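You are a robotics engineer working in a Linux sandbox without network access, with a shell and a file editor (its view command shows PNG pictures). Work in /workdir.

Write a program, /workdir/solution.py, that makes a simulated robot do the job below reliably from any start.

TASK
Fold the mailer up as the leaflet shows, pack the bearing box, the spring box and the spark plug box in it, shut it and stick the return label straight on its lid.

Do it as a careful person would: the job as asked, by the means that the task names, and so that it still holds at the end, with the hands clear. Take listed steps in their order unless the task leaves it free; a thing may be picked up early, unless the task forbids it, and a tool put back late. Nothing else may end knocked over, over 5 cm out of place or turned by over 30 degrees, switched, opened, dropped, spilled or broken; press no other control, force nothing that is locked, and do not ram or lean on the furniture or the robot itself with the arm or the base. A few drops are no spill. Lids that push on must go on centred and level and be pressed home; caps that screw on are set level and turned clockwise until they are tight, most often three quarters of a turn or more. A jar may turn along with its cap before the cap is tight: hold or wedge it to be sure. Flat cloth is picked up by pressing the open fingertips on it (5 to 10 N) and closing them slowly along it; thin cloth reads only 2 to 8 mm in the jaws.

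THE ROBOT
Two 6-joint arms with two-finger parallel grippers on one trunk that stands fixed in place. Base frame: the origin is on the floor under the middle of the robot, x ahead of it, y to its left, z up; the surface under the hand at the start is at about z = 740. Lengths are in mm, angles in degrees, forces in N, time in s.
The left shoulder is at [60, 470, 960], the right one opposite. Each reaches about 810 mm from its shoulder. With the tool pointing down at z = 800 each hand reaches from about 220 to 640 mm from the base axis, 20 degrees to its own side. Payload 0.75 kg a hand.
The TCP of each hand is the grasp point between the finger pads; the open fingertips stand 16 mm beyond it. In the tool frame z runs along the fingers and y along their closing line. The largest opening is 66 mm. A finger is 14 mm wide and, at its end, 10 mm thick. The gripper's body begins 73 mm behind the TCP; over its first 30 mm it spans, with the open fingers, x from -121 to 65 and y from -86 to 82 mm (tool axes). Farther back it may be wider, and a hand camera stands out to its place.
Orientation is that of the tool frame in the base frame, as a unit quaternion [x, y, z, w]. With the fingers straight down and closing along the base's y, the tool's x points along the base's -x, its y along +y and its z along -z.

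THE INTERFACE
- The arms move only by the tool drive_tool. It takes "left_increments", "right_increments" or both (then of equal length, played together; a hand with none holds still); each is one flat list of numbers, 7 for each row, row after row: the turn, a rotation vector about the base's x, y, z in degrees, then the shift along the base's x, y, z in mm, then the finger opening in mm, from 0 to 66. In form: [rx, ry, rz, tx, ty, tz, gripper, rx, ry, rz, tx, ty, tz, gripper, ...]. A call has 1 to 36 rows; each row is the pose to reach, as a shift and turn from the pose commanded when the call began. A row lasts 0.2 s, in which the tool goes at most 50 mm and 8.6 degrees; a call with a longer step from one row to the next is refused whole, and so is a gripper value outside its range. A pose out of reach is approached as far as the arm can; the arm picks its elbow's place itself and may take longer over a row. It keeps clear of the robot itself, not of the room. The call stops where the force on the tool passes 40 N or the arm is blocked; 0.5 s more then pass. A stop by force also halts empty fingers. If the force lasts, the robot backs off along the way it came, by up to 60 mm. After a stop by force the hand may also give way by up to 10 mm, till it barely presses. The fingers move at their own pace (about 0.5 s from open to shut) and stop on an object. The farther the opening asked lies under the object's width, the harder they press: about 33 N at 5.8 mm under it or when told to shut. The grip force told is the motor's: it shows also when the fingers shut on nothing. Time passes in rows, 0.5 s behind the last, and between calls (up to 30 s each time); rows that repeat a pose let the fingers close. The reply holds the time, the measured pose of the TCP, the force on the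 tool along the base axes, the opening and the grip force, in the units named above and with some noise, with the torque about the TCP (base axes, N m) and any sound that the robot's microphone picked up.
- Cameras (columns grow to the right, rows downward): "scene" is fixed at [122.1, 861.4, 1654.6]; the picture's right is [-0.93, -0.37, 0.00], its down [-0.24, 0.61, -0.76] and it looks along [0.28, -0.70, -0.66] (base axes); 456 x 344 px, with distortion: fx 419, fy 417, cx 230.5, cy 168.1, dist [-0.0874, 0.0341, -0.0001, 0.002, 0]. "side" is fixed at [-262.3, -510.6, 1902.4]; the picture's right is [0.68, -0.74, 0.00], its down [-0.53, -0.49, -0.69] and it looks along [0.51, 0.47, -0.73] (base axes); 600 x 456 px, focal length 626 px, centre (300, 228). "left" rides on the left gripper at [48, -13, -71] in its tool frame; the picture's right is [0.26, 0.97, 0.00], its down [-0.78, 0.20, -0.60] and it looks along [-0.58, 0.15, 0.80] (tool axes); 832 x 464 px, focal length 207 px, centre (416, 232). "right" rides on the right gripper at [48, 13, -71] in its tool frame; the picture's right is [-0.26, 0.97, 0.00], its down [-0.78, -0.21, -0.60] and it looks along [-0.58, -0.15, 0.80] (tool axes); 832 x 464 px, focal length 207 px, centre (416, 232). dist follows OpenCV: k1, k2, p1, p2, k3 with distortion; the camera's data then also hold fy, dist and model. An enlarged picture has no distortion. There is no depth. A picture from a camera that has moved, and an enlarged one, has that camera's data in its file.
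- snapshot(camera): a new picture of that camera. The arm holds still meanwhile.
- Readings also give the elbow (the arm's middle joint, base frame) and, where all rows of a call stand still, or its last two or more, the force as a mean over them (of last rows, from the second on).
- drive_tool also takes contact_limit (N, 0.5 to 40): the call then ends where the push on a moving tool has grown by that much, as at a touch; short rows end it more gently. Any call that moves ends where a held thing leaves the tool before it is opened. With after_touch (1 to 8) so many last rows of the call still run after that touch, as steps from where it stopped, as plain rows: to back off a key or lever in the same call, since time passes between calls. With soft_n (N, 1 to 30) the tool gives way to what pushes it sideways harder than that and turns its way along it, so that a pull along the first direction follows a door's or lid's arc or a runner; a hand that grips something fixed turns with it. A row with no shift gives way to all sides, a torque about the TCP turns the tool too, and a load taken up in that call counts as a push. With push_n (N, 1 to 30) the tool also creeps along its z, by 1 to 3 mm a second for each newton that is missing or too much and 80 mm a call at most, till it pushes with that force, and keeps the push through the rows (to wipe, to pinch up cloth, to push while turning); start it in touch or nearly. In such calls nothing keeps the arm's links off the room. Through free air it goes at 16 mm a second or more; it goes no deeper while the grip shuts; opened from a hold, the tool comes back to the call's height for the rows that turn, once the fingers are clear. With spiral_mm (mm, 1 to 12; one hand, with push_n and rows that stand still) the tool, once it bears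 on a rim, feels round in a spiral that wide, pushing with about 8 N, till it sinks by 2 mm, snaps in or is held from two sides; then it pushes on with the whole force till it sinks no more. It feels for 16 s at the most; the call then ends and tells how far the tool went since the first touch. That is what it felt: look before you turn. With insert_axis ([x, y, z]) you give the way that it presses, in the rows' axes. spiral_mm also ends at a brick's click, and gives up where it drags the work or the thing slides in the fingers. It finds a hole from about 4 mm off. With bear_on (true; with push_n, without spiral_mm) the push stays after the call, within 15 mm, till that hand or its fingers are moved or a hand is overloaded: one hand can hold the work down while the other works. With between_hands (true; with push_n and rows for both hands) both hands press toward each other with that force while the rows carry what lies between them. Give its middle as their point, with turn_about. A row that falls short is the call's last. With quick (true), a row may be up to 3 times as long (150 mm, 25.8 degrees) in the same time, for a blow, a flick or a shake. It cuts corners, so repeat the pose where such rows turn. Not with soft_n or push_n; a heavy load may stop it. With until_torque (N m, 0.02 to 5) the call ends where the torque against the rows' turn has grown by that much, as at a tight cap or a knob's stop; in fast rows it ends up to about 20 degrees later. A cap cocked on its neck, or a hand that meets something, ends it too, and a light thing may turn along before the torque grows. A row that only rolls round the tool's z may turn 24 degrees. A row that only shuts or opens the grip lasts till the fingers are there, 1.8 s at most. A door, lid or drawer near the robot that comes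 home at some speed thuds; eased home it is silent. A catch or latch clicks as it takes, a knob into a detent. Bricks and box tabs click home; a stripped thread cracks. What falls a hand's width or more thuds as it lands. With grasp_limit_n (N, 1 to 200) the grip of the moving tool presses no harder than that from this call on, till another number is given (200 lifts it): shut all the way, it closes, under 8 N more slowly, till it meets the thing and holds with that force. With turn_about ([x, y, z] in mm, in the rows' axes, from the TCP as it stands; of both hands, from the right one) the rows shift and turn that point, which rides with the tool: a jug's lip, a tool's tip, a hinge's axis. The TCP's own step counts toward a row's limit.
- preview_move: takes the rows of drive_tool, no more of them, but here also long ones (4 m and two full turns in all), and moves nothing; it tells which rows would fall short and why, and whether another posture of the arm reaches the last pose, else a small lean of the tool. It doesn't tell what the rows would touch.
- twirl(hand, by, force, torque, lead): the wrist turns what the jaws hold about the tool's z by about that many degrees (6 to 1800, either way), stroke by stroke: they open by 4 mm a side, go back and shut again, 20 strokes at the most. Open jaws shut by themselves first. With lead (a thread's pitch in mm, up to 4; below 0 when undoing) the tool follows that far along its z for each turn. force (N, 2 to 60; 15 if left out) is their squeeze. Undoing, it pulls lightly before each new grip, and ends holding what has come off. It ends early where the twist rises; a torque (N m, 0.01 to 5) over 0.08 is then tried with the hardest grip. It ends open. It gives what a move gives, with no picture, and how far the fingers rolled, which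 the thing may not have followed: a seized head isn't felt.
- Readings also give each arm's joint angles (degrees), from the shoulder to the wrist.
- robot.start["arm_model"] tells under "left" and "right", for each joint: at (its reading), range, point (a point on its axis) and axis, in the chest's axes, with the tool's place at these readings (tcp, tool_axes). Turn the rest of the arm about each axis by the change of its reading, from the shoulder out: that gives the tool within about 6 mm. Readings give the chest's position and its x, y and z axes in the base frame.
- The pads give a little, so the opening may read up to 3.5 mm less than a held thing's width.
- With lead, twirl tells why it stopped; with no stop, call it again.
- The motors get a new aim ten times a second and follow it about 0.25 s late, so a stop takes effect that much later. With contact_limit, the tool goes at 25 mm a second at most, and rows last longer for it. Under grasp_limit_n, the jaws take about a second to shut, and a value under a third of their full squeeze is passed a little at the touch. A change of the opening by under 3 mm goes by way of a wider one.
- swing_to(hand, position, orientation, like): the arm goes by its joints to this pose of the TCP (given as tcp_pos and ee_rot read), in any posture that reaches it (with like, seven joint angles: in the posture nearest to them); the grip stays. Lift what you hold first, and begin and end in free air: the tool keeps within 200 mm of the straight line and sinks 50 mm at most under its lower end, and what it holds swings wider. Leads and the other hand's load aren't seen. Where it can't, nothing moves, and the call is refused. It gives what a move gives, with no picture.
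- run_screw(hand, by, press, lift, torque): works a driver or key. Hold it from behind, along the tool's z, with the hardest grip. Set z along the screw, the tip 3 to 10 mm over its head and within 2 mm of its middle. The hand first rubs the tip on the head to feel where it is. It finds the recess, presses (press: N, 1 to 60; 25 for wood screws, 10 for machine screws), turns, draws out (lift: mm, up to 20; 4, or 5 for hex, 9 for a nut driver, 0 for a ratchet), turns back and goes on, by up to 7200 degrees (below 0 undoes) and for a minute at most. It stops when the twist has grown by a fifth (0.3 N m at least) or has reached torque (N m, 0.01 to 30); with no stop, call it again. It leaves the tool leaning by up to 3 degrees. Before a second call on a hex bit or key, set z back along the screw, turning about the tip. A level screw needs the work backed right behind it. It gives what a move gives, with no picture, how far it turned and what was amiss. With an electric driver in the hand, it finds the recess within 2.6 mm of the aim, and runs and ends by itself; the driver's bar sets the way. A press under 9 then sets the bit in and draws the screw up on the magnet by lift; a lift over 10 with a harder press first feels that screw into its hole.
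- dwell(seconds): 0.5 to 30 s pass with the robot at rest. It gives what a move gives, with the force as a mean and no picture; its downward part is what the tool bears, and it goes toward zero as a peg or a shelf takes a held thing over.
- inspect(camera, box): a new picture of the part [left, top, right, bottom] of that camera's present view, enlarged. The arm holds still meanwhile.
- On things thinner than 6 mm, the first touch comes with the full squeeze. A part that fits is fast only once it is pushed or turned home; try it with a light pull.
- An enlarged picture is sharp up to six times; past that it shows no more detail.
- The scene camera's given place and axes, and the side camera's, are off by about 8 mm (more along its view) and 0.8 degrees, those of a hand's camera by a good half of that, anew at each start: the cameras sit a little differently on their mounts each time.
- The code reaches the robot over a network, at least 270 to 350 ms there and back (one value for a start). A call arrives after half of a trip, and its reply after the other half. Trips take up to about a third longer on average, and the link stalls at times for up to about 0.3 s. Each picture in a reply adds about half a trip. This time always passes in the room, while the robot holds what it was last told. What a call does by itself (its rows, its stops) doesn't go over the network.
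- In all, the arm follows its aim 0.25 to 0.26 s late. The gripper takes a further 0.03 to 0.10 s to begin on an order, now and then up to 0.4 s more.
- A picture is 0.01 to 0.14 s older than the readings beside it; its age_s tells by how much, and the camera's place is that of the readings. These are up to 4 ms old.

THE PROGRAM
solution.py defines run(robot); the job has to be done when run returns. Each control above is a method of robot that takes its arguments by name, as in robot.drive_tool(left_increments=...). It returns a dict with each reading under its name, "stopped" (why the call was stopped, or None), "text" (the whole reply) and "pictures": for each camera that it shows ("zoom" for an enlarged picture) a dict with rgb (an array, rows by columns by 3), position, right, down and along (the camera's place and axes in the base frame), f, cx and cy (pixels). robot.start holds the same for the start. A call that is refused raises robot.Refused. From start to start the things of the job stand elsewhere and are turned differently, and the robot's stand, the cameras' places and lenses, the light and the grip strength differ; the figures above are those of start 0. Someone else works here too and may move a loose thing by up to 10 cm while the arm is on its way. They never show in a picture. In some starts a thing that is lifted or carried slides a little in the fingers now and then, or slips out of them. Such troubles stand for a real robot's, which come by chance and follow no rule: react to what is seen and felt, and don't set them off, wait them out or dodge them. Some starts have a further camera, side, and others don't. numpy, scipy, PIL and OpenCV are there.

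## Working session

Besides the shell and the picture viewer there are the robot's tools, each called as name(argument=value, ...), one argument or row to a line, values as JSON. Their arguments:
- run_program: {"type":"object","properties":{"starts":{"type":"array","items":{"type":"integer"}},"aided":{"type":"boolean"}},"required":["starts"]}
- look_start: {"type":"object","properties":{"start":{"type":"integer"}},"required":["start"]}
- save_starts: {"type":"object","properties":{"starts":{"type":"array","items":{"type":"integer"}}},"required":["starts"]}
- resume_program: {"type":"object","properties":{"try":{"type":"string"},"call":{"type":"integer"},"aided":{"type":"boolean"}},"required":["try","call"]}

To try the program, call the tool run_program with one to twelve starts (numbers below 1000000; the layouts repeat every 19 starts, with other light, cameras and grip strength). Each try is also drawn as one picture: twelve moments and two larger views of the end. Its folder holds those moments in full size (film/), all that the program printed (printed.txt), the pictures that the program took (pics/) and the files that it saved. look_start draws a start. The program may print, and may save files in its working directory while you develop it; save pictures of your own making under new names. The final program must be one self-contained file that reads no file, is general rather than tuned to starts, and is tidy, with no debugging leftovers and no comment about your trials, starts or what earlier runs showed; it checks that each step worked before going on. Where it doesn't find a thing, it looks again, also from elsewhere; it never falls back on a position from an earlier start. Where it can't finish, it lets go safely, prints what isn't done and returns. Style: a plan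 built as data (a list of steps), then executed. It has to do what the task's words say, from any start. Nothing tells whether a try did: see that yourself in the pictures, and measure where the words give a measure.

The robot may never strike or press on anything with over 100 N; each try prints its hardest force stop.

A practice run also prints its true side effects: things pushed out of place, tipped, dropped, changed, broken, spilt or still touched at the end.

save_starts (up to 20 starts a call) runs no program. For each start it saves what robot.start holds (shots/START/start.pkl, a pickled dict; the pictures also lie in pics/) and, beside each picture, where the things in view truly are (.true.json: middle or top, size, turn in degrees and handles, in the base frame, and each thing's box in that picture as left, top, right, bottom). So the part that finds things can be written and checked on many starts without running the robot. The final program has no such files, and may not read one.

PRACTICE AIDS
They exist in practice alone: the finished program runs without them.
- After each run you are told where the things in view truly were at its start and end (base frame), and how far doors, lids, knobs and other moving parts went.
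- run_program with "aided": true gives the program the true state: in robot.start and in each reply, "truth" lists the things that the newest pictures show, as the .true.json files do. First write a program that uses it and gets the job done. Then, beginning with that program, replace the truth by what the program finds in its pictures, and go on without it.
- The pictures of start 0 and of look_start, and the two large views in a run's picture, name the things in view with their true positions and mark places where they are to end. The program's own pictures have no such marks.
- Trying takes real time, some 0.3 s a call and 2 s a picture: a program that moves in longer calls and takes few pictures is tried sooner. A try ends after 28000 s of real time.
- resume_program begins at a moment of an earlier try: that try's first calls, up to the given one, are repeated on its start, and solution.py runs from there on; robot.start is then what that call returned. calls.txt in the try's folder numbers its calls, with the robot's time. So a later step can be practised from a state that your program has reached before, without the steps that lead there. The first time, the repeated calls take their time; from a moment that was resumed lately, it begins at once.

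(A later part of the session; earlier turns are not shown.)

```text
truly, at the end (base frame, mm): mailer middle [341.0, -66.0, 742.0], turned -107.0 degrees; bearing box middle [541.0, 364.0, 749.0], turned -149.0 degrees; mailer inside top [345.0, -67.0, 743.0], turned -107.0 degrees; spring box middle [575.0, 189.0, 749.0], turned -44.0 degrees; spark plug box middle [460.0, 235.0, 751.0], turned 104.0 degrees; return label middle [407.0, -88.0, 747.0], turned -90.0 degrees; mailer back wall middle [426.0, -91.0, 741.0], turned to 0.0 degrees (shut 90.0, open 0.0); mailer lid middle [508.0, -115.0, 741.0], turned to 0.1 degrees (shut 90.0, open 0.0); mailer front wall middle [257.0, -41.0, 742.0], turned to -0.0 degrees (shut 90.0, open 0.0); mailer left back ear middle [460.0, 29.0, 742.0], turned to 0.1 degrees (shut 90.0, open 0.0); mailer right outer wall middle [303.0, -195.0, 742.0], turned to 0.0 degrees (shut 90.0, open 0.0); mailer left lid wing middle [541.0, -5.0, 742.0], turned to 0.1 degrees (shut 90.0, open 0.0); mailer right back ear middle [389.0, -210.0, 742.0], turned to 0.1 degrees (shut 90.0, open 0.0); mailer right front ear middle [222.0, -161.0, 742.0], turned to 0.0 degrees (shut 90.0, open 0.0); mailer left outer wall middle [379.0, 64.0, 742.0], turned to 0.0 degrees (shut 90.0, open 0.0); mailer right lid wing middle [476.0, -226.0, 742.0], turned to 0.1 degrees (shut 90.0, open 0.0)
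truly, parts that move: mailer right outer wall turns from 90 (shut) to 0 (open) degrees: -0 at the start, -0 to -0 on the way, 0 at the end; mailer back wall turns from 90 (shut) to 0 (open) degrees: -0 at the start, -0 to -0 on the way, 0 at the end; mailer right back ear turns from 90 (shut) to 0 (open) degrees: 0 at the start, 0 to 0.1 on the way, 0.1 at the end; mailer front wall turns from 90 (shut) to 0 (open) degrees: 0 at the start, 0 to 0 on the way, -0 at the end; mailer right wall top turns from 90 (shut) to 0 (open) degrees: 0 at the start, 0 to 0 on the way, 0 at the end; mailer right front ear turns from 90 (shut) to 0 (open) degrees: -0 at the start, -0 to -0 on the way, 0 at the end; mailer left front ear turns from 90 (shut) to 0 (open) degrees: -0 at the start, -0 to -0 on the way, -0 at the end; mailer left inner wall turns from 90 (shut) to 0 (open) degrees: 0 at the start, 0 to 0 on the way, 0 at the end
0 30 shear
grip (0, 1) spot [420.6 -90.7 -90. ]
low e[-0.6 -0.4 -0.4] F[ 5.1 -2.6  2.4] label [-3. -5. 21.] -90.0 30 mailer [342.0, -66.0, 741.0]
pin e[-0.4 -0.4 -4.2] F[ 4.7 -2.2 -0.5] label [-3. -7. 19.] -90.0 50 mailer [341.0, -66.0, 742.0]
open e[-3.6 -4.4 -3.6] F[-6.2  0.9 -6.5] label [-3. -8. 18.] -90.0 35 mailer [341.0, -66.0, 742.0]
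4 e[0.3 0.3 1.3] F[-0.8  1.  -3.4] 
8 e[-0.3  1.6  1. ] F[-5.3  3.7 -5.1] 
12 e[-1.3  1.5  1.1] F[-6.   3.4 -3.4] label [ -3. -14.   5.] -90.0 12 mailer [341.0, -66.0, 742.0]
16 e[-0.5  1.5  0.9] F[-5.3  1.7 -4. ] 
20 e[0.  0.7 0.8] F[-5.5  2.3 -5.1] label [ -3. -14.   5.] -90.0 11 mailer [341.0, -66.0, 742.0]
25 e[-0.   2.   1.4] F[-5.6  3.1 -4.5] 
30 e[-0.6  0.7  1.9] F[-5.1  3.  -4.9] 
40 e[-0.3 -0.1  1.9] F[-5.7  3.3 -5.7] label [ -3. -14.   4.] -90.0 10 mailer [341.0, -66.0, 742.0]

start 3: the program crashed; ended at 108 s after 47 calls; force stops 0; side effects: none; picture: runs/072_start3/film.png
truly, at the start (base frame, mm): mailer middle [281.0, 66.0, 741.0], turned -81.0 degrees; bearing box middle [438.0, 456.0, 749.0], turned -156.0 degrees; mailer inside top [285.0, 66.0, 743.0], turned -81.0 degrees; spring box middle [596.0, 275.0, 749.0], turned 117.0 degrees; spark plug box middle [418.0, 329.0, 751.0], turned -141.0 degrees; return label middle [402.0, -305.0, 815.0], turned -61.0 degrees; mailer right outer wall middle [302.0, -68.0, 741.0], turned to -0.0 degrees (shut 90.0, open 0.0); mailer right front ear middle [214.0, -71.0, 741.0], turned to -0.0 degrees (shut 90.0, open 0.0); mailer right wall top middle [307.0, -102.0, 741.0], turned to 0.0 degrees (shut 90.0, open 0.0); mailer front wall middle [194.0, 52.0, 741.0], turned to -0.0 degrees (shut 90.0, open 0.0); mailer right back ear middle [386.0, -44.0, 741.0], turned to 0.0 degrees (shut 90.0, open 0.0); mailer back wall middle [368.0, 79.0, 741.0], turned to -0.0 degrees (shut 90.0, open 0.0); mailer right inner wall middle [312.0, -136.0, 741.0], turned to 0.0 degrees (shut 90.0, open 0.0); mailer left back ear middle [347.0, 203.0, 741.0], turned to 0.0 degrees (shut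 90.0, open 0.0); mailer left lid wing middle [436.0, 206.0, 741.0], turned to 0.0 degrees (shut 90.0, open 0.0); mailer left inner wall middle [250.0, 268.0, 741.0], turned to 0.0 degrees (shut 90.0, open 0.0)
truly, at the end (base frame, mm): mailer middle [281.0, 66.0, 741.0], turned -81.0 degrees; bearing box middle [438.0, 456.0, 749.0], turned -156.0 degrees; mailer inside top [285.0, 66.0, 743.0], turned -81.0 degrees; spring box middle [596.0, 275.0, 749.0], turned 117.0 degrees; spark plug box middle [418.0, 329.0, 751.0], turned -141.0 degrees; return label middle [402.0, -305.0, 815.0], turned -61.0 degrees; label feeder middle [440.0, -285.0, 777.0], turned -61.0 degrees; mailer right inner wall middle [312.0, -136.0, 741.0], turned to 0.0 degrees (shut 90.0, open 0.0); mailer left back ear middle [347.0, 203.0, 741.0], turned to 0.0 degrees (shut 90.0, open 0.0); mailer right wall top middle [307.0, -102.0, 741.0], turned to 0.0 degrees (shut 90.0, open 0.0); mailer left wall top middle [255.0, 234.0, 741.0], turned to 0.0 degrees (shut 90.0, open 0.0); mailer left outer wall middle [260.0, 199.0, 741.0], turned to -0.0 degrees (shut 90.0, open 0.0); mailer left inner wall middle [250.0, 268.0, 741.0], turned to 0.0 degrees (shut 90.0, open 0.0); mailer left lid wing middle [436.0, 206.0, 741.0], turned to 0.0 degrees (shut 90.0, open 0.0); mailer right outer wall middle [302.0, -68.0, 741.0], turned to -0.0 degrees (shut 90.0, open 0.0); mailer back wall middle [368.0, 79.0, 741.0], turned to -0.0 degrees (shut 90.0, open 0.0)
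truly, parts that move: mailer right outer wall turns from 90 (shut) to 0 (open) degrees: -0 at the start, -0 to -0 on the way, -0 at the end; mailer right front ear turns from 90 (shut) to 0 (open) degrees: -0 at the start, -0 to -0 on the way, -0 at the end; mailer right wall top turns from 90 (shut) to 0 (open) degrees: 0 at the start, 0 to 0 on the way, 0 at the end; mailer front wall turns from 90 (shut) to 0 (open) degrees: -0 at the start, -0 to -0 on the way, -0 at the end; mailer right back ear turns from 90 (shut) to 0 (open) degrees: 0 at the start, 0 to 0 on the way, 0 at the end; mailer back wall turns from 90 (shut) to 0 (open) degrees: -0 at the start, -0 to -0 on the way, -0 at the end; mailer right inner wall turns from 90 (shut) to 0 (open) degrees: 0 at the start, 0 to 0 on the way, 0 at the end; mailer left back ear turns from 90 (shut) to 0 (open) degrees: 0 at the start, 0 to 0 on the way, 0 at the end
7 30 shear
grip (0, 1) spot [418.9  89.  -90. ]
Traceback (most recent call last):
  File "solution.py", line 1919, in run
    if 'experiment' in globals(): j.i=FROM; return experiment(j,plan)
                                                   ~~~~~~~~~~^^^^^^^^
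  File "solution.py", line 1949, in experiment
    j.go(j.label, right=[key((0, 0, 0), 26, 60,swing=True)])
    ~~~~^^^^^^^^^^^^^^^^^^^^^^^^^^^^^^^^^^^^^^^^^^^^^^^^^^^^
  File "solution.py", line 1870, in go
    try: Job.go(s,frame,carrying,**keys)
         ~~~~~~^^^^^^^^^^^^^^^^^^^^^^^^^
  File "solution.py", line 913, in go
    self.m.go(frame or self.mailer, keys, carrying)
    ~~~~~~~~~^^^^^^^^^^^^^^^^^^^^^^^^^^^^^^^^^^^^^^
  File "solution.py", line 467, in go
    self.play(swings, carrying)
    ~~~~~~~~~^^^^^^^^^^^^^^^^^^
  File "solution.py", line 491, in play
    raise Failed(why)
<run_path>.Failed: right hand out of reach, approached as far as the arm can: row 33 (row 33: the arm would meet the robot's body; short by 19.0 mm and 6.0 degrees)

start 4: the program crashed; ended at 107 s after 47 calls; force stops 0; side effects: none; picture: runs/072_start4/film.png
truly, at the start (base frame, mm): mailer middle [346.0, 52.0, 741.0], turned -113.0 degrees; bearing box middle [511.0, 381.0, 749.0], turned 169.0 degrees; mailer inside top [349.0, 50.0, 743.0], turned -113.0 degrees; spring box middle [602.0, 274.0, 749.0], turned -28.0 degrees; spark plug box middle [310.0, 335.0, 751.0], turned -79.0 degrees; return label middle [436.0, -357.0, 815.0], turned -66.0 degrees; mailer left inner wall middle [426.0, 239.0, 741.0], turned to 0.0 degrees (shut 90.0, open 0.0); mailer left wall top middle [412.0, 208.0, 741.0], turned to 0.0 degrees (shut 90.0, open 0.0); mailer right outer wall middle [293.0, -73.0, 741.0], turned to -0.0 degrees (shut 90.0, open 0.0); mailer right wall top middle [279.0, -105.0, 741.0], turned to 0.0 degrees (shut 90.0, open 0.0); mailer right front ear middle [217.0, -29.0, 741.0], turned to -0.0 degrees (shut 90.0, open 0.0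); mailer right inner wall middle [266.0, -136.0, 741.0], turned to 0.0 degrees (shut 90.0, open 0.0); mailer right back ear middle [377.0, -97.0, 741.0], turned to 0.0 degrees (shut 90.0, open 0.0); mailer left outer wall middle [399.0, 176.0, 741.0], turned to -0.0 degrees (shut 90.0, open 0.0); mailer left front ear middle [315.0, 200.0, 741.0], turned to -0.0 degrees (shut 90.0, open 0.0); mailer front wall middle [265.0, 86.0, 741.0], turned to 0.0 degrees (shut 90.0, open 0.0)
truly, at the end (base frame, mm): mailer middle [346.0, 52.0, 741.0], turned -113.0 degrees; bearing box middle [511.0, 381.0, 749.0], turned 169.0 degrees; mailer inside top [349.0, 50.0, 743.0], turned -113.0 degrees; spring box middle [602.0, 274.0, 749.0], turned -28.0 degrees; spark plug box middle [310.0, 335.0, 751.0], turned -79.0 degrees; return label middle [436.0, -357.0, 815.0], turned -66.0 degrees; label feeder middle [475.0, -339.0, 777.0], turned -66.0 degrees; mailer left front ear middle [315.0, 200.0, 741.0], turned to -0.0 degrees (shut 90.0, open 0.0); mailer left wall top middle [412.0, 208.0, 741.0], turned to 0.0 degrees (shut 90.0, open 0.0); mailer left outer wall middle [399.0, 176.0, 741.0], turned to -0.0 degrees (shut 90.0, open 0.0); mailer left inner wall middle [426.0, 239.0, 741.0], turned to 0.0 degrees (shut 90.0, open 0.0); mailer right inner wall middle [266.0, -136.0, 741.0], turned to 0.0 degrees (shut 90.0, open 0.0); mailer right lid wing middle [461.0, -123.0, 741.0], turned to 0.0 degrees (shut 90.0, open 0.0); mailer right back ear middle [377.0, -97.0, 741.0], turned to 0.0 degrees (shut 90.0, open 0.0); mailer right wall top middle [279.0, -105.0, 741.0], turned to 0.0 degrees (shut 90.0, open 0.0); mailer front wall middle [265.0, 86.0, 741.0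], turned to 0.0 degrees (shut 90.0, open 0.0)
truly, parts that move: mailer left inner wall turns from 90 (shut) to 0 (open) degrees: 0 at the start, 0 to 0 on the way, 0 at the end; mailer left wall top turns from 90 (shut) to 0 (open) degrees: 0 at the start, 0 to 0 on the way, 0 at the end; mailer right outer wall turns from 90 (shut) to 0 (open) degrees: -0 at the start, -0 to -0 on the way, -0 at the end; mailer right wall top turns from 90 (shut) to 0 (open) degrees: 0 at the start, 0 to 0 on the way, 0 at the end; mailer right front ear turns from 90 (shut) to 0 (open) degrees: -0 at the start, -0 to -0 on the way, -0 at the end; mailer right inner wall turns from 90 (shut) to 0 (open) degrees: 0 at the start, 0 to 0 on the way, 0 at the end; mailer right back ear turns from 90 (shut) to 0 (open) degrees: 0 at the start, 0 to 0 on the way, 0 at the end; mailer left outer wall turns from 90 (shut) to 0 (open) degrees: -0 at the start, -0 to -0 on the way, -0 at the end
7 30 low
grip (0, 1) spot [419.9  20.  -90. ]
Traceback (most recent call last):
  File "solution.py", line 1919, in run
    if 'experiment' in globals(): j.i=FROM; return experiment(j,plan)
                                                   ~~~~~~~~~~^^^^^^^^
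  File "solution.py", line 1949, in experiment
    j.go(j.label, right=[key((0, 0, 0), 26, 60,swing=True)])
    ~~~~^^^^^^^^^^^^^^^^^^^^^^^^^^^^^^^^^^^^^^^^^^^^^^^^^^^^
  File "solution.py", line 1870, in go
    try: Job.go(s,frame,carrying,**keys)
         ~~~~~~^^^^^^^^^^^^^^^^^^^^^^^^^
  File "solution.py", line 913, in go
    self.m.go(frame or self.mailer, keys, carrying)
    ~~~~~~~~~^^^^^^^^^^^^^^^^^^^^^^^^^^^^^^^^^^^^^^
  File "solution.py", line 467, in go
    self.play(swings, carrying)
    ~~~~~~~~~^^^^^^^^^^^^^^^^^^
  File "solution.py", line 491, in play
    raise Failed(why)
<run_path>.Failed: right hand out of reach, approached as far as the arm can: row 33 (row 33: the arm would meet the robot's body; short by 7.0 mm and 2.0 degrees)

start 6: the program crashed; ended at 162 s after 58 calls; force stops 0; side effects: return label is still touched; picture: runs/072_start6/film.png
truly, at the start (base frame, mm): mailer middle [350.0, 54.0, 741.0], turned -74.0 degrees; bearing box middle [527.0, 413.0, 749.0], turned 84.0 degrees; mailer inside top [354.0, 55.0, 743.0], turned -74.0 degrees; spring box middle [377.0, 371.0, 749.0], turned 9.0 degrees; spark plug box middle [436.0, 281.0, 751.0], turned -114.0 degrees; return label middle [469.0, -239.0, 815.0], turned -91.0 degrees; mailer right outer wall middle [389.0, -76.0, 741.0], turned to -0.0 degrees (shut 90.0, open 0.0); mailer right front ear middle [303.0, -91.0, 741.0], turned to -0.0 degrees (shut 90.0, open 0.0); mailer front wall middle [266.0, 29.0, 741.0], turned to 0.0 degrees (shut 90.0, open 0.0); mailer right wall top middle [398.0, -109.0, 741.0], turned to 0.0 degrees (shut 90.0, open 0.0); mailer left inner wall middle [293.0, 250.0, 741.0], turned to 0.0 degrees (shut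 90.0, open 0.0); mailer right back ear middle [469.0, -42.0, 741.0], turned to 0.0 degrees (shut 90.0, open 0.0); mailer back wall middle [435.0, 79.0, 741.0], turned to -0.0 degrees (shut 90.0, open 0.0); mailer left wall top middle [302.0, 217.0, 741.0], turned to 0.0 degrees (shut 90.0, open 0.0); mailer right inner wall middle [408.0, -142.0, 741.0], turned to 0.0 degrees (shut 90.0, open 0.0); mailer left back ear middle [398.0, 198.0, 741.0], turned to 0.0 degrees (shut 90.0, open 0.0)
truly, at the end (base frame, mm): mailer middle [350.0, 54.0, 742.0], turned -74.0 degrees; bearing box middle [527.0, 413.0, 749.0], turned 84.0 degrees; mailer inside top [354.0, 55.0, 743.0], turned -74.0 degrees; spring box middle [377.0, 371.0, 749.0], turned 9.0 degrees; spark plug box middle [436.0, 281.0, 751.0], turned -114.0 degrees; return label middle [425.0, 73.0, 757.0], turned -89.0 degrees; mailer back wall middle [435.0, 79.0, 741.0], turned to -0.0 degrees (shut 90.0, open 0.0); mailer lid middle [518.0, 103.0, 742.0], turned to 0.1 degrees (shut 90.0, open 0.0); mailer right back ear middle [469.0, -42.0, 742.0], turned to 0.1 degrees (shut 90.0, open 0.0); mailer left back ear middle [398.0, 198.0, 742.0], turned to 0.1 degrees (shut 90.0, open 0.0); mailer right outer wall middle [389.0, -76.0, 742.0], turned to 0.0 degrees (shut 90.0, open 0.0); mailer front wall middle [266.0, 29.0, 742.0], turned to -0.0 degrees (shut 90.0, open 0.0); mailer left lid wing middle [485.0, 214.0, 742.0], turned to 0.2 degrees (shut 90.0, open 0.0); mailer right lid wing middle [551.0, -7.0, 742.0], turned to 0.1 degrees (shut 90.0, open 0.0); mailer right wall top middle [398.0, -109.0, 742.0], turned to -0.0 degrees (shut 90.0, open 0.0); mailer tuck flap middle [597.0, 127.0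, 742.0], turned to -0.0 degrees (shut 90.0, open 0.0)
truly, parts that move: mailer right outer wall turns from 90 (shut) to 0 (open) degrees: -0 at the start, -0 to -0 on the way, 0 at the end; mailer right front ear turns from 90 (shut) to 0 (open) degrees: -0 at the start, -0 to -0 on the way, -0 at the end; mailer front wall turns from 90 (shut) to 0 (open) degrees: 0 at the start, 0 to 0 on the way, -0 at the end; mailer right wall top turns from 90 (shut) to 0 (open) degrees: 0 at the start, 0 to 0 on the way, -0 at the end; mailer left inner wall turns from 90 (shut) to 0 (open) degrees: 0 at the start, 0 to 0 on the way, 0 at the end; mailer right back ear turns from 90 (shut) to 0 (open) degrees: 0 at the start, 0 to 0.1 on the way, 0.1 at the end; mailer back wall turns from 90 (shut) to 0 (open) degrees: -0 at the start, -0 to -0 on the way, -0 at the end; mailer left wall top turns from 90 (shut) to 0 (open) degrees: 0 at the start, 0 to 0 on the way, 0 at the end
7 30 steep
grip (65, -1) spot [419.8  77.9 -90. ]
low e[-2.2 -0.7  0.6] F[ 4.4 -2.4  5.2] label [ 3.  4. 15.] -90.0 24 mailer [350.0, 54.0, 741.0]
pin e[-3.2 -0.1  0.9] F[ 4.2 -1.5  2.9] label [ 2.  5. 16.] -89.0 25 mailer [350.0, 54.0, 742.0]
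open e[-1.1 -0.7  1.2] F[-6.   2.9 -5.9] label [ 3.  4. 14.] -90.0 19 mailer [350.0, 54.0, 742.0]
Traceback (most recent call last):
  File "solution.py", line 1919, in run
    if 'experiment' in globals(): j.i=FROM; return experiment(j,plan)
                                                   ~~~~~~~~~~^^^^^^^^
  File "solution.py", line 1969, in experiment
    if R is not k.R: j.go(spot,right=[Key(k.p,R,rows=8)]); pr('turned',1)
                     ~~~~^^^^^^^^^^^^^^^^^^^^^^^^^^^^^^^^
  File "solution.py", line 1870, in go
    try: Job.go(s,frame,carrying,**keys)
         ~~~~~~^^^^^^^^^^^^^^^^^^^^^^^^^
  File "solution.py", line 913, in go
    self.m.go(frame or self.mailer, keys, carrying)
    ~~~~~~~~~^^^^^^^^^^^^^^^^^^^^^^^^^^^^^^^^^^^^^^
  File "solution.py", line 472, in go
    self.play(routes, carrying)
    ~~~~~~~~~^^^^^^^^^^^^^^^^^^
  File "solution.py", line 491, in play
    raise Failed(why)
<run_path>.Failed: right hand out of reach, approached as far as the arm can: row 1 (row 1: the arm can't take that pose from this posture; short by 5.0 mm and 1.0 degrees)

start 7: the program ran to its end; ended at 167 s after 66 calls; force stops 0; side effects: return label is still touched; picture: runs/072_start7/film.png
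truly, at the start (base frame, mm): mailer middle [341.0, -58.0, 741.0], turned -72.0 degrees; bearing box middle [378.0, 350.0, 749.0], turned 80.0 degrees; mailer inside top [345.0, -56.0, 743.0], turned -72.0 degrees; spring box middle [603.0, 205.0, 749.0], turned -155.0 degrees; spark plug box middle [318.0, 221.0, 751.0], turned 16.0 degrees; return label middle [500.0, -309.0, 815.0], turned -90.0 degrees; mailer front wall middle [258.0, -85.0, 741.0], turned to 0.0 degrees (shut 90.0, open 0.0); mailer back wall middle [425.0, -30.0, 741.0], turned to -0.0 degrees (shut 90.0, open 0.0); mailer right outer wall middle [384.0, -186.0, 741.0], turned to -0.0 degrees (shut 90.0, open 0.0); mailer left inner wall middle [276.0, 136.0, 741.0], turned to 0.0 degrees (shut 90.0, open 0.0); mailer left wall top middle [287.0, 103.0, 741.0], turned to 0.0 degrees (shut 90.0, open 0.0); mailer right front ear middle [298.0, -204.0, 741.0], turned to -0.0 degrees (shut 90.0, open 0.0); mailer right back ear middle [463.0, -149.0, 741.0], turned to 0.0 degrees (shut 90.0, open 0.0); mailer left outer wall middle [298.0, 70.0, 741.0], turned to -0.0 degrees (shut 90.0, open 0.0); mailer left back ear middle [384.0, 88.0, 741.0], turned to 0.0 degrees (shut 90.0, open 0.0); mailer right wall top middle [395.0, -219.0, 741.0], turned to 0.0 degrees (shut 90.0, open 0.0)
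truly, at the end (base frame, mm): mailer middle [341.0, -58.0, 742.0], turned -72.0 degrees; bearing box middle [378.0, 350.0, 749.0], turned 80.0 degrees; mailer inside top [345.0, -56.0, 743.0], turned -72.0 degrees; spring box middle [603.0, 205.0, 749.0], turned -155.0 degrees; spark plug box middle [318.0, 221.0, 751.0], turned 16.0 degrees; return label middle [418.0, -28.0, 767.0], turned -87.0 degrees; mailer back wall middle [424.0, -30.0, 741.0], turned to -0.0 degrees (shut 90.0, open 0.0); mailer lid middle [506.0, -3.0, 741.0], turned to 0.1 degrees (shut 90.0, open 0.0); mailer front wall middle [258.0, -85.0, 742.0], turned to -0.0 degrees (shut 90.0, open 0.0); mailer left back ear middle [384.0, 88.0, 742.0], turned to 0.1 degrees (shut 90.0, open 0.0); mailer left lid wing middle [470.0, 107.0, 742.0], turned to 0.2 degrees (shut 90.0, open 0.0); mailer right back ear middle [462.0, -149.0, 742.0], turned to 0.1 degrees (shut 90.0, open 0.0); mailer right outer wall middle [383.0, -186.0, 742.0], turned to 0.0 degrees (shut 90.0, open 0.0); mailer right lid wing middle [543.0, -112.0, 742.0], turned to 0.2 degrees (shut 90.0, open 0.0); mailer left outer wall middle [298.0, 70.0, 742.0], turned to 0.0 degrees (shut 90.0, open 0.0); mailer tuck flap middle [585.0, 24.0, 742.0], turned to 0.0 degrees (shut 90.0, open 0.0)
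truly, parts that move: mailer front wall turns from 90 (shut) to 0 (open) degrees: 0 at the start, 0 to 0 on the way, -0 at the end; mailer back wall turns from 90 (shut) to 0 (open) degrees: -0 at the start, -0 to -0 on the way, -0 at the end; mailer right outer wall turns from 90 (shut) to 0 (open) degrees: -0 at the start, -0 to -0 on the way, 0 at the end; mailer left inner wall turns from 90 (shut) to 0 (open) degrees: 0 at the start, 0 to 0 on the way, 0 at the end; mailer left wall top turns from 90 (shut) to 0 (open) degrees: 0 at the start, 0 to 0 on the way, 0 at the end; mailer right front ear turns from 90 (shut) to 0 (open) degrees: -0 at the start, -0 to -0 on the way, -0 at the end; mailer right back ear turns from 90 (shut) to 0 (open) degrees: 0 at the start, 0 to 0.1 on the way, 0.1 at the end; mailer left outer wall turns from 90 (shut) to 0 (open) degrees: -0 at the start, -0 to -0 on the way, 0 at the end
7 30 -y
grip (65, -1) spot [421.2 -32.6 -90. ]
low e[-1.  -1.2  0.8] F[ 2.  -1.9  2.9] label [ 2.  2. 25.] -86.0 38 mailer [341.0, -58.0, 741.0]
pin e[-0.9 -2.5 -3.4] F[ 1.9 -2.8  1.7] label [ 5. -1. 23.] -87.0 46 mailer [341.0, -58.0, 742.0]
open e[-2.1 -0.6  1.5] F[-4.3  3.8 -3.9] label [-5. -3. 24.] -87.0 65 mailer [341.0, -58.0, 742.0]
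4 e[-0.1  0.7  1. ] F[-4.8  3.7 -4.4] 
8 e[-0.1  0.6  1.8] F[-4.8  4.2 -4.6] 
12 e[-0.4  0.8  0.6] F[-4.4  4.2 -4.4] label [-5. -3. 23.] -87.0 65 mailer [341.0, -58.0, 742.0]
16 e[-0.4  1.1  0.8] F[-4.5  3.9 -4.4] 
20 e[-0.8  0.8  1.2] F[-4.2  4.6 -3.7] label [-5. -3. 23.] -87.0 64 mailer [341.0, -58.0, 742.0]
25 e[-0.3  1.   1.6] F[-3.9  4.8 -4.1] 
30 e[-0.6  1.3  1.5] F[-3.9  4.2 -4. ] 
40 e[-1.4  1.4  1.7] F[-4.7  3.7 -4.4] label [-5. -3. 24.] -87.0 65 mailer [341.0, -58.0, 742.0]

start 8: the program ran to its end; ended at 172 s after 68 calls; force stops 0; side effects: return label is still touched; picture: runs/072_start8/film.png
truly, at the start (base frame, mm): mailer middle [330.0, 39.0, 741.0], turned -86.0 degrees; bearing box middle [405.0, 373.0, 749.0], turned -7.0 degrees; mailer inside top [334.0, 39.0, 743.0], turned -86.0 degrees; spring box middle [446.0, 529.0, 749.0], turned 155.0 degrees; spark plug box middle [294.0, 346.0, 751.0], turned 39.0 degrees; return label middle [451.0, -312.0, 815.0], turned -82.0 degrees; mailer front wall middle [243.0, 32.0, 741.0], turned to -0.0 degrees (shut 90.0, open 0.0); mailer right front ear middle [253.0, -92.0, 741.0], turned to -0.0 degrees (shut 90.0, open 0.0); mailer right outer wall middle [341.0, -96.0, 741.0], turned to -0.0 degrees (shut 90.0, open 0.0); mailer back wall middle [418.0, 46.0, 741.0], turned to -0.0 degrees (shut 90.0, open 0.0); mailer right wall top middle [343.0, -130.0, 741.0], turned to 0.0 degrees (shut 90.0, open 0.0); mailer right back ear middle [426.0, -79.0, 741.0], turned to 0.0 degrees (shut 90.0, open 0.0); mailer left front ear middle [234.0, 157.0, 741.0], turned to -0.0 degrees (shut 90.0, open 0.0); mailer right inner wall middle [346.0, -165.0, 741.0], turned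 to 0.0 degrees (shut 90.0, open 0.0); mailer left outer wall middle [320.0, 174.0, 741.0], turned to -0.0 degrees (shut 90.0, open 0.0); mailer left back ear middle [407.0, 170.0, 741.0], turned to 0.0 degrees (shut 90.0, open 0.0)
truly, at the end (base frame, mm): mailer middle [330.0, 39.0, 742.0], turned -86.0 degrees; bearing box middle [405.0, 373.0, 749.0], turned -7.0 degrees; mailer inside top [334.0, 39.0, 743.0], turned -86.0 degrees; spring box middle [446.0, 529.0, 749.0], turned 155.0 degrees; spark plug box middle [294.0, 346.0, 751.0], turned 39.0 degrees; return label middle [417.0, 43.0, 754.0], turned -91.0 degrees; mailer back wall middle [418.0, 46.0, 741.0], turned to -0.0 degrees (shut 90.0, open 0.0); mailer lid middle [504.0, 52.0, 741.0], turned to 0.1 degrees (shut 90.0, open 0.0); mailer right back ear middle [426.0, -79.0, 742.0], turned to 0.1 degrees (shut 90.0, open 0.0); mailer right outer wall middle [341.0, -96.0, 742.0], turned to 0.0 degrees (shut 90.0, open 0.0); mailer left back ear middle [407.0, 170.0, 742.0], turned to 0.1 degrees (shut 90.0, open 0.0); mailer right wall top middle [343.0, -130.0, 742.0], turned to -0.0 degrees (shut 90.0, open 0.0); mailer left lid wing middle [496.0, 167.0, 742.0], turned to 0.2 degrees (shut 90.0, open 0.0); mailer right lid wing middle [513.0, -63.0, 742.0], turned to 0.2 degrees (shut 90.0, open 0.0); mailer right front ear middle [253.0, -92.0, 742.0], turned to -0.0 degrees (shut 90.0, open 0.0); mailer front wall middle [243.0, 32.0, 742.0], turned to -0.0 degrees (shut 90.0, open 0.0)
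truly, parts that move: mailer front wall turns from 90 (shut) to 0 (open) degrees: -0 at the start, -0 to -0 on the way, -0 at the end; mailer right front ear turns from 90 (shut) to 0 (open) degrees: -0 at the start, -0 to -0 on the way, -0 at the end; mailer right outer wall turns from 90 (shut) to 0 (open) degrees: -0 at the start, -0 to -0 on the way, 0 at the end; mailer back wall turns from 90 (shut) to 0 (open) degrees: -0 at the start, -0 to -0 on the way, -0 at the end; mailer right wall top turns from 90 (shut) to 0 (open) degrees: 0 at the start, 0 to 0 on the way, -0 at the end; mailer right back ear turns from 90 (shut) to 0 (open) degrees: 0 at the start, 0 to 0.1 on the way, 0.1 at the end; mailer left front ear turns from 90 (shut) to 0 (open) degrees: -0 at the start, -0 to -0 on the way, -0 at the end; mailer right inner wall turns from 90 (shut) to 0 (open) degrees: 0 at the start, 0 to 0 on the way, 0 at the end
7 30 roll+
grip (65, -1) spot [420.3  41.6 -90. ]
low e[-1.9 -2.4 -1. ] F[ 4.3 -3.7  3.7] label [-0. -2. 15.] -91.0 13 mailer [330.0, 39.0, 741.0]
pin e[-2.3 -1.5 -0.8] F[ 5.4 -4.3  3.9] label [-0. -2. 15.] -91.0 15 mailer [330.0, 39.0, 742.0]
open e[-1.4 -2.3  0.7] F[-6.1  3.6 -5.7] label [-1. -2. 15.] -91.0 19 mailer [330.0, 39.0, 742.0]
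turned e[ 0.4 -3.  -0.4] F[-2.3  1.2 -2.9] label [-1. -2. 15.] -91.0 20 mailer [330.0, 39.0, 742.0]
4 e[-0.8  0.2  0.3] F[-5.7  3.8 -5. ] 
8 e[0.1 1.2 0.3] F[-6.1  4.2 -5.2] 
12 e[-0.1  1.2  1.1] F[-6.1  4.5 -6. ] label [-1. -2. 13.] -91.0 20 mailer [330.0, 39.0, 742.0]
16 e[-0.7  1.3  1.4] F[-6.8  3.4 -5.3] 
20 e[-0.9  1.1 -0.5] F[-6.7  3.2 -5.4] label [-1. -2. 11.] -91.0 20 mailer [330.0, 39.0, 742.0]
25 e[-0.1  1.8  0.1] F[-6.5  4.1 -5.2] 
30 e[-0.6  1.3  0.1] F[-7.4  4.1 -5.2] 
40 e[-0.3  0.8  1.3] F[-5.6  4.4 -4. ] label [-1. -3. 11.] -91.0 20 mailer [330.0, 39.0, 742.0]

start 9: the program ran to its end; ended at 180 s after 68 calls; force stops 0; side effects: return label is still touched; picture: runs/072_start9/film.png
truly, at the start (base frame, mm): mailer middle [279.0, 47.0, 741.0], turned -91.0 degrees; bearing box middle [337.0, 500.0, 749.0], turned 116.0 degrees; mailer inside top [283.0, 47.0, 743.0], turned -91.0 degrees; spring box middle [511.0, 237.0, 749.0], turned -91.0 degrees; spark plug box middle [479.0, 423.0, 751.0], turned 7.0 degrees; return label middle [451.0, -361.0, 815.0], turned -86.0 degrees; mailer back wall middle [367.0, 46.0, 741.0], turned to -0.0 degrees (shut 90.0, open 0.0); mailer right outer wall middle [277.0, -88.0, 741.0], turned to -0.0 degrees (shut 90.0, open 0.0); mailer front wall middle [192.0, 48.0, 741.0], turned to -0.0 degrees (shut 90.0, open 0.0); mailer right back ear middle [364.0, -79.0, 741.0], turned to 0.0 degrees (shut 90.0, open 0.0); mailer right front ear middle [191.0, -77.0, 741.0], turned to -0.0 degrees (shut 90.0, open 0.0); mailer right wall top middle [277.0, -123.0, 741.0], turned to 0.0 degrees (shut 90.0, open 0.0); mailer left inner wall middle [283.0, 251.0, 741.0], turned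 to 0.0 degrees (shut 90.0, open 0.0); mailer right inner wall middle [276.0, -157.0, 741.0], turned to 0.0 degrees (shut 90.0, open 0.0); mailer lid middle [454.0, 44.0, 741.0], turned to -0.0 degrees (shut 90.0, open 0.0); mailer left wall top middle [282.0, 217.0, 741.0], turned to 0.0 degrees (shut 90.0, open 0.0)
truly, at the end (base frame, mm): mailer middle [279.0, 47.0, 742.0], turned -91.0 degrees; bearing box middle [337.0, 500.0, 749.0], turned 116.0 degrees; mailer inside top [283.0, 47.0, 743.0], turned -91.0 degrees; spring box middle [511.0, 237.0, 749.0], turned -91.0 degrees; spark plug box middle [479.0, 423.0, 751.0], turned 7.0 degrees; return label middle [417.0, 46.0, 749.0], turned -89.0 degrees; mailer lid middle [454.0, 44.0, 741.0], turned to 0.1 degrees (shut 90.0, open 0.0); mailer back wall middle [367.0, 45.0, 741.0], turned to -0.1 degrees (shut 90.0, open 0.0); mailer tuck flap middle [536.0, 43.0, 741.0], turned to 0.1 degrees (shut 90.0, open 0.0); mailer left lid wing middle [456.0, 159.0, 742.0], turned to 0.3 degrees (shut 90.0, open 0.0); mailer right back ear middle [364.0, -79.0, 742.0], turned to 0.1 degrees (shut 90.0, open 0.0); mailer right lid wing middle [452.0, -71.0, 742.0], turned to 0.2 degrees (shut 90.0, open 0.0); mailer left back ear middle [368.0, 170.0, 742.0], turned to 0.1 degrees (shut 90.0, open 0.0); mailer right outer wall middle [277.0, -88.0, 742.0], turned to -0.0 degrees (shut 90.0, open 0.0); mailer left outer wall middle [281.0, 182.0, 741.0], turned to 0.0 degrees (shut 90.0, open 0.0); mailer front wall middle [191.0, 48.0, 742.0], turned to -0.0 degrees (shut 90.0, open 0.0)
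truly, parts that move: mailer back wall turns from 90 (shut) to 0 (open) degrees: -0 at the start, -0.1 to -0 on the way, -0.1 at the end; mailer right outer wall turns from 90 (shut) to 0 (open) degrees: -0 at the start, -0 to -0 on the way, -0 at the end; mailer front wall turns from 90 (shut) to 0 (open) degrees: -0 at the start, -0 to -0 on the way, -0 at the end; mailer right back ear turns from 90 (shut) to 0 (open) degrees: 0 at the start, 0 to 0.1 on the way, 0.1 at the end; mailer right front ear turns from 90 (shut) to 0 (open) degrees: -0 at the start, -0 to -0 on the way, -0 at the end; mailer right wall top turns from 90 (shut) to 0 (open) degrees: 0 at the start, 0 to 0 on the way, 0 at the end; mailer left inner wall turns from 90 (shut) to 0 (open) degrees: 0 at the start, 0 to 0 on the way, 0 at the end; mailer right inner wall turns from 90 (shut) to 0 (open) degrees: 0 at the start, 0 to 0 on the way, 0 at the end
7 30 roll-
grip (0, 1) spot [421.2  46.3 -90. ]
low e[-1.  -0.7 -0. ] F[10.7 -3.5  3.6] label [ 1. -0. 14.] -90.0 17 mailer [279.0, 47.0, 741.0]
pin e[-1.8 -0.3 -0.2] F[ 9.1 -3.5  3.9] label [ 0. -1. 14.] -89.0 21 mailer [279.0, 47.0, 742.0]
open e[-1.1 -0.5  0.3] F[-11.2   3.9  -5.8] label [ 0. -1. 13.] -89.0 19 mailer [279.0, 47.0, 742.0]
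turned e[ 0.9 -0.2  4.1] F[-4.1  1.8 -1.9] label [ 0.  3. 17.] -89.0 23 mailer [279.0, 47.0, 742.0]
4 e[1.6 4.3 5.4] F[-11.    5.1  -2.8] 
8 e[2.  7.4 5.5] F[-8.1  5.7 -3.2] 
12 e[2.4 6.9 5.3] F[-8.4  6.1 -3.7] label [ 0.  1. 15.] -89.0 19 mailer [279.0, 47.0, 742.0]
16 e[-1.9  0.1  4. ] F[-9.6  4.1 -4.3] 
20 e[-1.1  0.3  2.2] F[-10.2   3.5  -5.4] label [ 0. -4.  6.] -89.0 14 mailer [279.0, 47.0, 742.0]
25 e[-1.   0.4  0.9] F[-11.4   3.9  -5.8] 
30 e[-0.3  0.6  0.7] F[-12.1   3.6  -6.3] 
40 e[-0.5  0.1  0.7] F[-11.5   2.8  -5.3] label [ 0. -4.  6.] -89.0 13 mailer [279.0, 47.0, 742.0]

start 12: the program ran to its end; ended at 175 s after 68 calls; force stops 0; side effects: return label is still touched; picture: runs/072_start12/film.png
truly, at the start (base frame, mm): mailer middle [317.0, 3.0, 741.0], turned -93.0 degrees; bearing box middle [303.0, 391.0, 749.0], turned -157.0 degrees; mailer inside top [321.0, 3.0, 743.0], turned -93.0 degrees; spring box middle [586.0, 172.0, 749.0], turned 45.0 degrees; spark plug box middle [491.0, 305.0, 751.0], turned 15.0 degrees; return label middle [517.0, -401.0, 815.0], turned -120.0 degrees; mailer left inner wall middle [327.0, 207.0, 741.0], turned to 0.0 degrees (shut 90.0, open 0.0); mailer left wall top middle [325.0, 172.0, 741.0], turned to 0.0 degrees (shut 90.0, open 0.0); mailer left outer wall middle [323.0, 138.0, 741.0], turned to -0.0 degrees (shut 90.0, open 0.0); mailer right front ear middle [225.0, -118.0, 741.0], turned to -0.0 degrees (shut 90.0, open 0.0); mailer right outer wall middle [312.0, -132.0, 741.0], turned to -0.0 degrees (shut 90.0, open 0.0); mailer left back ear middle [410.0, 124.0, 741.0], turned to 0.0 degrees (shut 90.0, open 0.0); mailer front wall middle [230.0, 7.0,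 741.0], turned to -0.0 degrees (shut 90.0, open 0.0); mailer right wall top middle [310.0, -167.0, 741.0], turned to 0.0 degrees (shut 90.0, open 0.0); mailer right back ear middle [399.0, -126.0, 741.0], turned to 0.0 degrees (shut 90.0, open 0.0); mailer right inner wall middle [308.0, -201.0, 741.0], turned to 0.0 degrees (shut 90.0, open 0.0)
truly, at the end (base frame, mm): mailer middle [317.0, 3.0, 742.0], turned -93.0 degrees; bearing box middle [303.0, 391.0, 749.0], turned -157.0 degrees; mailer inside top [321.0, 3.0, 743.0], turned -93.0 degrees; spring box middle [586.0, 172.0, 749.0], turned 45.0 degrees; spark plug box middle [491.0, 305.0, 751.0], turned 15.0 degrees; return label middle [406.0, -12.0, 756.0], turned -87.0 degrees; mailer back wall middle [405.0, -1.0, 741.0], turned to -0.0 degrees (shut 90.0, open 0.0); mailer lid middle [492.0, -5.0, 741.0], turned to 0.1 degrees (shut 90.0, open 0.0); mailer right back ear middle [398.0, -126.0, 742.0], turned to 0.1 degrees (shut 90.0, open 0.0); mailer right outer wall middle [311.0, -132.0, 742.0], turned to 0.0 degrees (shut 90.0, open 0.0); mailer left back ear middle [409.0, 124.0, 742.0], turned to 0.1 degrees (shut 90.0, open 0.0); mailer left lid wing middle [497.0, 110.0, 742.0], turned to 0.3 degrees (shut 90.0, open 0.0); mailer right lid wing middle [487.0, -120.0, 742.0], turned to 0.3 degrees (shut 90.0, open 0.0); mailer right wall top middle [310.0, -167.0, 742.0], turned to -0.0 degrees (shut 90.0, open 0.0); mailer tuck flap middle [574.0, -9.0, 742.0], turned to -0.0 degrees (shut 90.0, open 0.0); mailer right inner wall middle [308.0, -201.0, 742.0], turned to -0.0 degrees (shut 90.0, open 0.0)
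truly, parts that move: mailer left inner wall turns from 90 (shut) to 0 (open) degrees: 0 at the start, 0 to 0 on the way, 0 at the end; mailer left wall top turns from 90 (shut) to 0 (open) degrees: 0 at the start, 0 to 0 on the way, 0 at the end; mailer left outer wall turns from 90 (shut) to 0 (open) degrees: -0 at the start, -0 to -0 on the way, 0 at the end; mailer right front ear turns from 90 (shut) to 0 (open) degrees: -0 at the start, -0 to -0 on the way, -0 at the end; mailer right outer wall turns from 90 (shut) to 0 (open) degrees: -0 at the start, -0 to -0 on the way, 0 at the end; mailer left back ear turns from 90 (shut) to 0 (open) degrees: 0 at the start, 0 to 0.1 on the way, 0.1 at the end; mailer front wall turns from 90 (shut) to 0 (open) degrees: -0 at the start, -0 to -0 on the way, -0 at the end; mailer right wall top turns from 90 (shut) to 0 (open) degrees: 0 at the start, 0 to 0 on the way, -0 at the end
7 30 twist
grip (70, -1) spot [417.8   3.1 -90. ]
low e[-0.9 -0.8  1.1] F[ 3.9 -4.   4. ] label [ 7. -5. 25.] -86.0 32 mailer [317.0, 3.0, 741.0]
pin e[-0.9 -0.2 -1.5] F[ 2.1 -1.3  1.1] label [10. -8. 24.] -87.0 52 mailer [317.0, 3.0, 742.0]
open e[-1.9 -0.2  0.8] F[-3.1  3.  -5.7] label [ 9. -8. 28.] -87.0 47 mailer [317.0, 3.0, 742.0]
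turned e[ 0.3 -0.9 -1.1] F[ 8.4 -7.8  2.3] label [ 4. -9. 25.] -87.0 53 mailer [317.0, 3.0, 742.0]
4 e[-1.6 -0.6  0.4] F[-4.3  5.5 -4.6] 
8 e[-0.8 -0.3  1. ] F[-5.   5.  -4.4] 
12 e[-0.6  0.3  1.1] F[-5.4  4.8 -5.3] label [ 12. -11.  23.] -87.0 33 mailer [317.0, 3.0, 742.0]
16 e[-0.9  0.1  2.1] F[-3.8  4.7 -4.2] 
20 e[-1.5  0.1  1.1] F[-5.2  4.4 -4. ] label [ 14. -12.  15.] -87.0 25 mailer [317.0, 3.0, 742.0]
25 e[-1.5 -0.4  1.3] F[-5.1  4.9 -4.7] 
30 e[-1.2  0.   1.1] F[-5.   4.9 -5.6] 
40 e[-1.3  0.7  1.6] F[-3.5  5.5 -5. ] label [ 15. -12.  14.] -87.0 24 mailer [317.0, 3.0, 742.0]

start 13: the program ran to its end; ended at 172 s after 66 calls; force stops 0; side effects: return label is still touched; picture: runs/072_start13/film.png
truly, at the start (base frame, mm): mailer middle [329.0, 16.0, 741.0], turned -89.0 degrees; bearing box middle [503.0, 439.0, 749.0], turned 165.0 degrees; mailer inside top [333.0, 16.0, 743.0], turned -89.0 degrees; spring box middle [468.0, 249.0, 749.0], turned -161.0 degrees; spark plug box middle [594.0, 366.0, 751.0], turned -113.0 degrees; return label middle [452.0, -254.0, 815.0], turned -103.0 degrees; mailer front wall middle [241.0, 14.0, 741.0], turned to 0.0 degrees (shut 90.0, open 0.0); mailer left inner wall middle [323.0, 220.0, 741.0], turned to 0.0 degrees (shut 90.0, open 0.0); mailer right front ear middle [245.0, -111.0, 741.0], turned to -0.0 degrees (shut 90.0, open 0.0); mailer right outer wall middle [332.0, -119.0, 741.0], turned to -0.0 degrees (shut 90.0, open 0.0); mailer left wall top middle [324.0, 186.0, 741.0], turned to 0.0 degrees (shut 90.0, open 0.0); mailer back wall middle [417.0, 18.0, 741.0], turned to -0.0 degrees (shut 90.0, open 0.0); mailer right wall top middle [333.0, -154.0,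 741.0], turned to 0.0 degrees (shut 90.0, open 0.0); mailer left front ear middle [239.0, 139.0, 741.0], turned to -0.0 degrees (shut 90.0, open 0.0); mailer left outer wall middle [325.0, 151.0, 741.0], turned to -0.0 degrees (shut 90.0, open 0.0); mailer right back ear middle [418.0, -107.0, 741.0], turned to 0.0 degrees (shut 90.0, open 0.0)
truly, at the end (base frame, mm): mailer middle [329.0, 16.0, 742.0], turned -89.0 degrees; bearing box middle [503.0, 439.0, 749.0], turned 165.0 degrees; mailer inside top [333.0, 16.0, 743.0], turned -89.0 degrees; spring box middle [468.0, 249.0, 749.0], turned -161.0 degrees; spark plug box middle [594.0, 366.0, 751.0], turned -113.0 degrees; return label middle [421.0, 16.0, 752.0], turned -89.0 degrees; mailer back wall middle [417.0, 18.0, 741.0], turned to 0.0 degrees (shut 90.0, open 0.0); mailer lid middle [503.0, 20.0, 741.0], turned to 0.1 degrees (shut 90.0, open 0.0); mailer right back ear middle [418.0, -107.0, 742.0], turned to 0.1 degrees (shut 90.0, open 0.0); mailer right outer wall middle [332.0, -119.0, 742.0], turned to 0.0 degrees (shut 90.0, open 0.0); mailer left back ear middle [412.0, 143.0, 742.0], turned to 0.1 degrees (shut 90.0, open 0.0); mailer right wall top middle [333.0, -154.0, 742.0], turned to -0.0 degrees (shut 90.0, open 0.0); mailer left lid wing middle [501.0, 135.0, 742.0], turned to 0.3 degrees (shut 90.0, open 0.0); mailer front wall middle [241.0, 14.0, 742.0], turned to -0.0 degrees (shut 90.0, open 0.0); mailer right front ear middle [245.0, -111.0, 742.0], turned to -0.0 degrees (shut 90.0, open 0.0); mailer right lid wing middle [506.0, -95.0, 742.0], turned to 0.3 degrees (shut 90.0, open 0.0)
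truly, parts that move: mailer front wall turns from 90 (shut) to 0 (open) degrees: 0 at the start, 0 to 0 on the way, -0 at the end; mailer left inner wall turns from 90 (shut) to 0 (open) degrees: 0 at the start, 0 to 0 on the way, 0 at the end; mailer right front ear turns from 90 (shut) to 0 (open) degrees: -0 at the start, -0 to -0 on the way, -0 at the end; mailer right outer wall turns from 90 (shut) to 0 (open) degrees: -0 at the start, -0 to -0 on the way, 0 at the end; mailer left wall top turns from 90 (shut) to 0 (open) degrees: 0 at the start, 0 to 0 on the way, 0 at the end; mailer back wall turns from 90 (shut) to 0 (open) degrees: -0 at the start, -0 to -0 on the way, 0 at the end; mailer right wall top turns from 90 (shut) to 0 (open) degrees: 0 at the start, 0 to 0 on the way, -0 at the end; mailer left front ear turns from 90 (shut) to 0 (open) degrees: -0 at the start, -0 to -0 on the way, -0 at the end
0 30 low
grip (65, -1) spot [420.2  18.7 -90. ]
low e[-1.2 -0.5  1.5] F[ 4.7 -3.3  5.4] label [ 2.  2. 15.] -90.0 23 mailer [329.0, 16.0, 741.0]
pin e[-2.1  0.3  1.8] F[ 5.5 -4.7  5.2] label [ 2.  2. 15.] -89.0 24 mailer [329.0, 16.0, 742.0]
open e[-0.4 -1.5 -1.3] F[-5.2  4.1 -6.4] label [ 2.  2. 13.] -89.0 24 mailer [329.0, 16.0, 742.0]
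4 e[-1.1 -0.3 -0.1] F[-6.7  4.3 -5. ] 
8 e[-0.8  0.3  0.2] F[-5.6  4.7 -5.5] 
12 e[-0.7  0.4  0.3] F[-6.5  5.6 -5. ] label [ 3.  2. 10.] -89.0 23 mailer [329.0, 16.0, 742.0]
16 e[-1.2  1.3 -0.1] F[-5.7  4.  -6. ] 
20 e[-1.   0.1 -0.5] F[-5.6  4.8 -5.4] label [3. 2. 9.] -89.0 22 mailer [329.0, 16.0, 742.0]
25 e[-1.5 -0.6 -0.2] F[-6.1  5.1 -5.8] 
30 e[-0.6 -0.  -0.7] F[-6.3  4.2 -5.5] 
40 e[-0.5  0.3 -0. ] F[-5.4  4.3 -5.5] label [3. 1. 9.] -89.0 22 mailer [329.0, 16.0, 742.0]

start 14: the program ran to its end; ended at 169 s after 66 calls; force stops 0; side effects: return label is still touched; picture: runs/072_start14/film.png
truly, at the start (base frame, mm): mailer middle [368.0, 41.0, 741.0], turned -100.0 degrees; bearing box middle [742.0, 273.0, 749.0], turned -8.0 degrees; mailer inside top [372.0, 40.0, 743.0], turned -100.0 degrees; spring box middle [505.0, 355.0, 749.0], turned -138.0 degrees; spark plug box middle [387.0, 374.0, 751.0], turned 79.0 degrees; return label middle [590.0, -357.0, 815.0], turned -81.0 degrees; mailer right outer wall middle [344.0, -92.0, 741.0], turned to -0.0 degrees (shut 90.0, open 0.0); mailer right wall top middle [338.0, -126.0, 741.0], turned to 0.0 degrees (shut 90.0, open 0.0); mailer right front ear middle [261.0, -66.0, 741.0], turned to -0.0 degrees (shut 90.0, open 0.0); mailer right back ear middle [431.0, -97.0, 741.0], turned to 0.0 degrees (shut 90.0, open 0.0); mailer right inner wall middle [332.0, -160.0, 741.0], turned to 0.0 degrees (shut 90.0, open 0.0); mailer front wall middle [282.0, 57.0, 741.0], turned to -0.0 degrees (shut 90.0, open 0.0); mailer back wall middle [455.0, 25.0, 741.0], turned to -0.0 degrees (shut 90.0, open 0.0); mailer left inner wall middle [405.0, 242.0, 741.0], turned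 to 0.0 degrees (shut 90.0, open 0.0); mailer left wall top middle [399.0, 208.0, 741.0], turned to 0.0 degrees (shut 90.0, open 0.0); mailer left outer wall middle [393.0, 174.0, 741.0], turned to -0.0 degrees (shut 90.0, open 0.0)
truly, at the end (base frame, mm): mailer middle [368.0, 41.0, 742.0], turned -100.0 degrees; bearing box middle [742.0, 273.0, 749.0], turned -8.0 degrees; mailer inside top [372.0, 40.0, 743.0], turned -100.0 degrees; spring box middle [505.0, 355.0, 749.0], turned -138.0 degrees; spark plug box middle [387.0, 374.0, 751.0], turned 79.0 degrees; return label middle [406.0, 21.0, 754.0], turned -87.0 degrees; mailer back wall middle [454.0, 25.0, 741.0], turned to 0.0 degrees (shut 90.0, open 0.0); mailer right outer wall middle [344.0, -92.0, 742.0], turned to 0.0 degrees (shut 90.0, open 0.0); mailer left back ear middle [475.0, 148.0, 741.0], turned to 0.0 degrees (shut 90.0, open 0.0); mailer lid middle [539.0, 10.0, 741.0], turned to -0.0 degrees (shut 90.0, open 0.0); mailer right back ear middle [431.0, -98.0, 741.0], turned to 0.0 degrees (shut 90.0, open 0.0); mailer left outer wall middle [392.0, 174.0, 742.0], turned to 0.0 degrees (shut 90.0, open 0.0); mailer right wall top middle [337.0, -126.0, 742.0], turned to -0.0 degrees (shut 90.0, open 0.0); mailer front wall middle [281.0, 57.0, 742.0], turned to -0.0 degrees (shut 90.0, open 0.0); mailer right front ear middle [260.0, -67.0, 742.0], turned to -0.0 degrees (shut 90.0, open 0.0); mailer left lid wing middle [560.0, 123.0, 742.0], turned to 0.0 degrees (shut 90.0, open 0.0)
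truly, parts that move: mailer right outer wall turns from 90 (shut) to 0 (open) degrees: -0 at the start, -0 to -0 on the way, 0 at the end; mailer right wall top turns from 90 (shut) to 0 (open) degrees: 0 at the start, 0 to 0 on the way, -0 at the end; mailer right front ear turns from 90 (shut) to 0 (open) degrees: -0 at the start, -0 to -0 on the way, -0 at the end; mailer right back ear turns from 90 (shut) to 0 (open) degrees: 0 at the start, 0 to 0 on the way, 0 at the end; mailer right inner wall turns from 90 (shut) to 0 (open) degrees: 0 at the start, 0 to 0 on the way, 0 at the end; mailer front wall turns from 90 (shut) to 0 (open) degrees: -0 at the start, -0 to -0 on the way, -0 at the end; mailer back wall turns from 90 (shut) to 0 (open) degrees: -0 at the start, -0 to -0 on the way, 0 at the end; mailer left inner wall turns from 90 (shut) to 0 (open) degrees: 0 at the start, 0 to 0 on the way, 0 at the end
7 30 up
grip (65, -1) spot [419.7  29.5 -90. ]
low e[-1.9 -2.   0. ] F[ 4.1 -3.8  3.4] label [-0. -9. 26.] -84.0 36 mailer [368.0, 41.0, 741.0]
pin e[-1.4  0.6 -1.6] F[ 0.9 -0.3  0.5] label [  4. -10.  25.] -87.0 53 mailer [368.0, 41.0, 741.0]
open e[-1.9  0.4  1.3] F[-5.7  4.  -5.7] label [  2. -11.  28.] -87.0 47 mailer [368.0, 41.0, 742.0]
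4 e[-1.  -0.5 -0.2] F[-5.9  4.7 -4.2] 
8 e[-0.6  0.6  0.3] F[-5.9  4.1 -3.7] 
12 e[-0.7  0.   0.4] F[-5.9  4.4 -4.1] label [  4. -12.  25.] -87.0 35 mailer [368.0, 41.0, 742.0]
16 e[-0.6  0.2  0.8] F[-5.2  3.2 -4.7] 
20 e[-0.9  0.9  0.5] F[-5.6  3.7 -4.9] label [  5. -12.  25.] -87.0 32 mailer [368.0, 41.0, 742.0]
25 e[-0.5  0.7  0.7] F[-6.6  3.9 -4.4] 
30 e[-0.7 -0.2  0.5] F[-5.5  3.9 -4. ] 
40 e[-1.1  0.3  0.4] F[-5.4  3.9 -4.7] label [  9. -14.  11.] -87.0 19 mailer [368.0, 41.0, 742.0]
```

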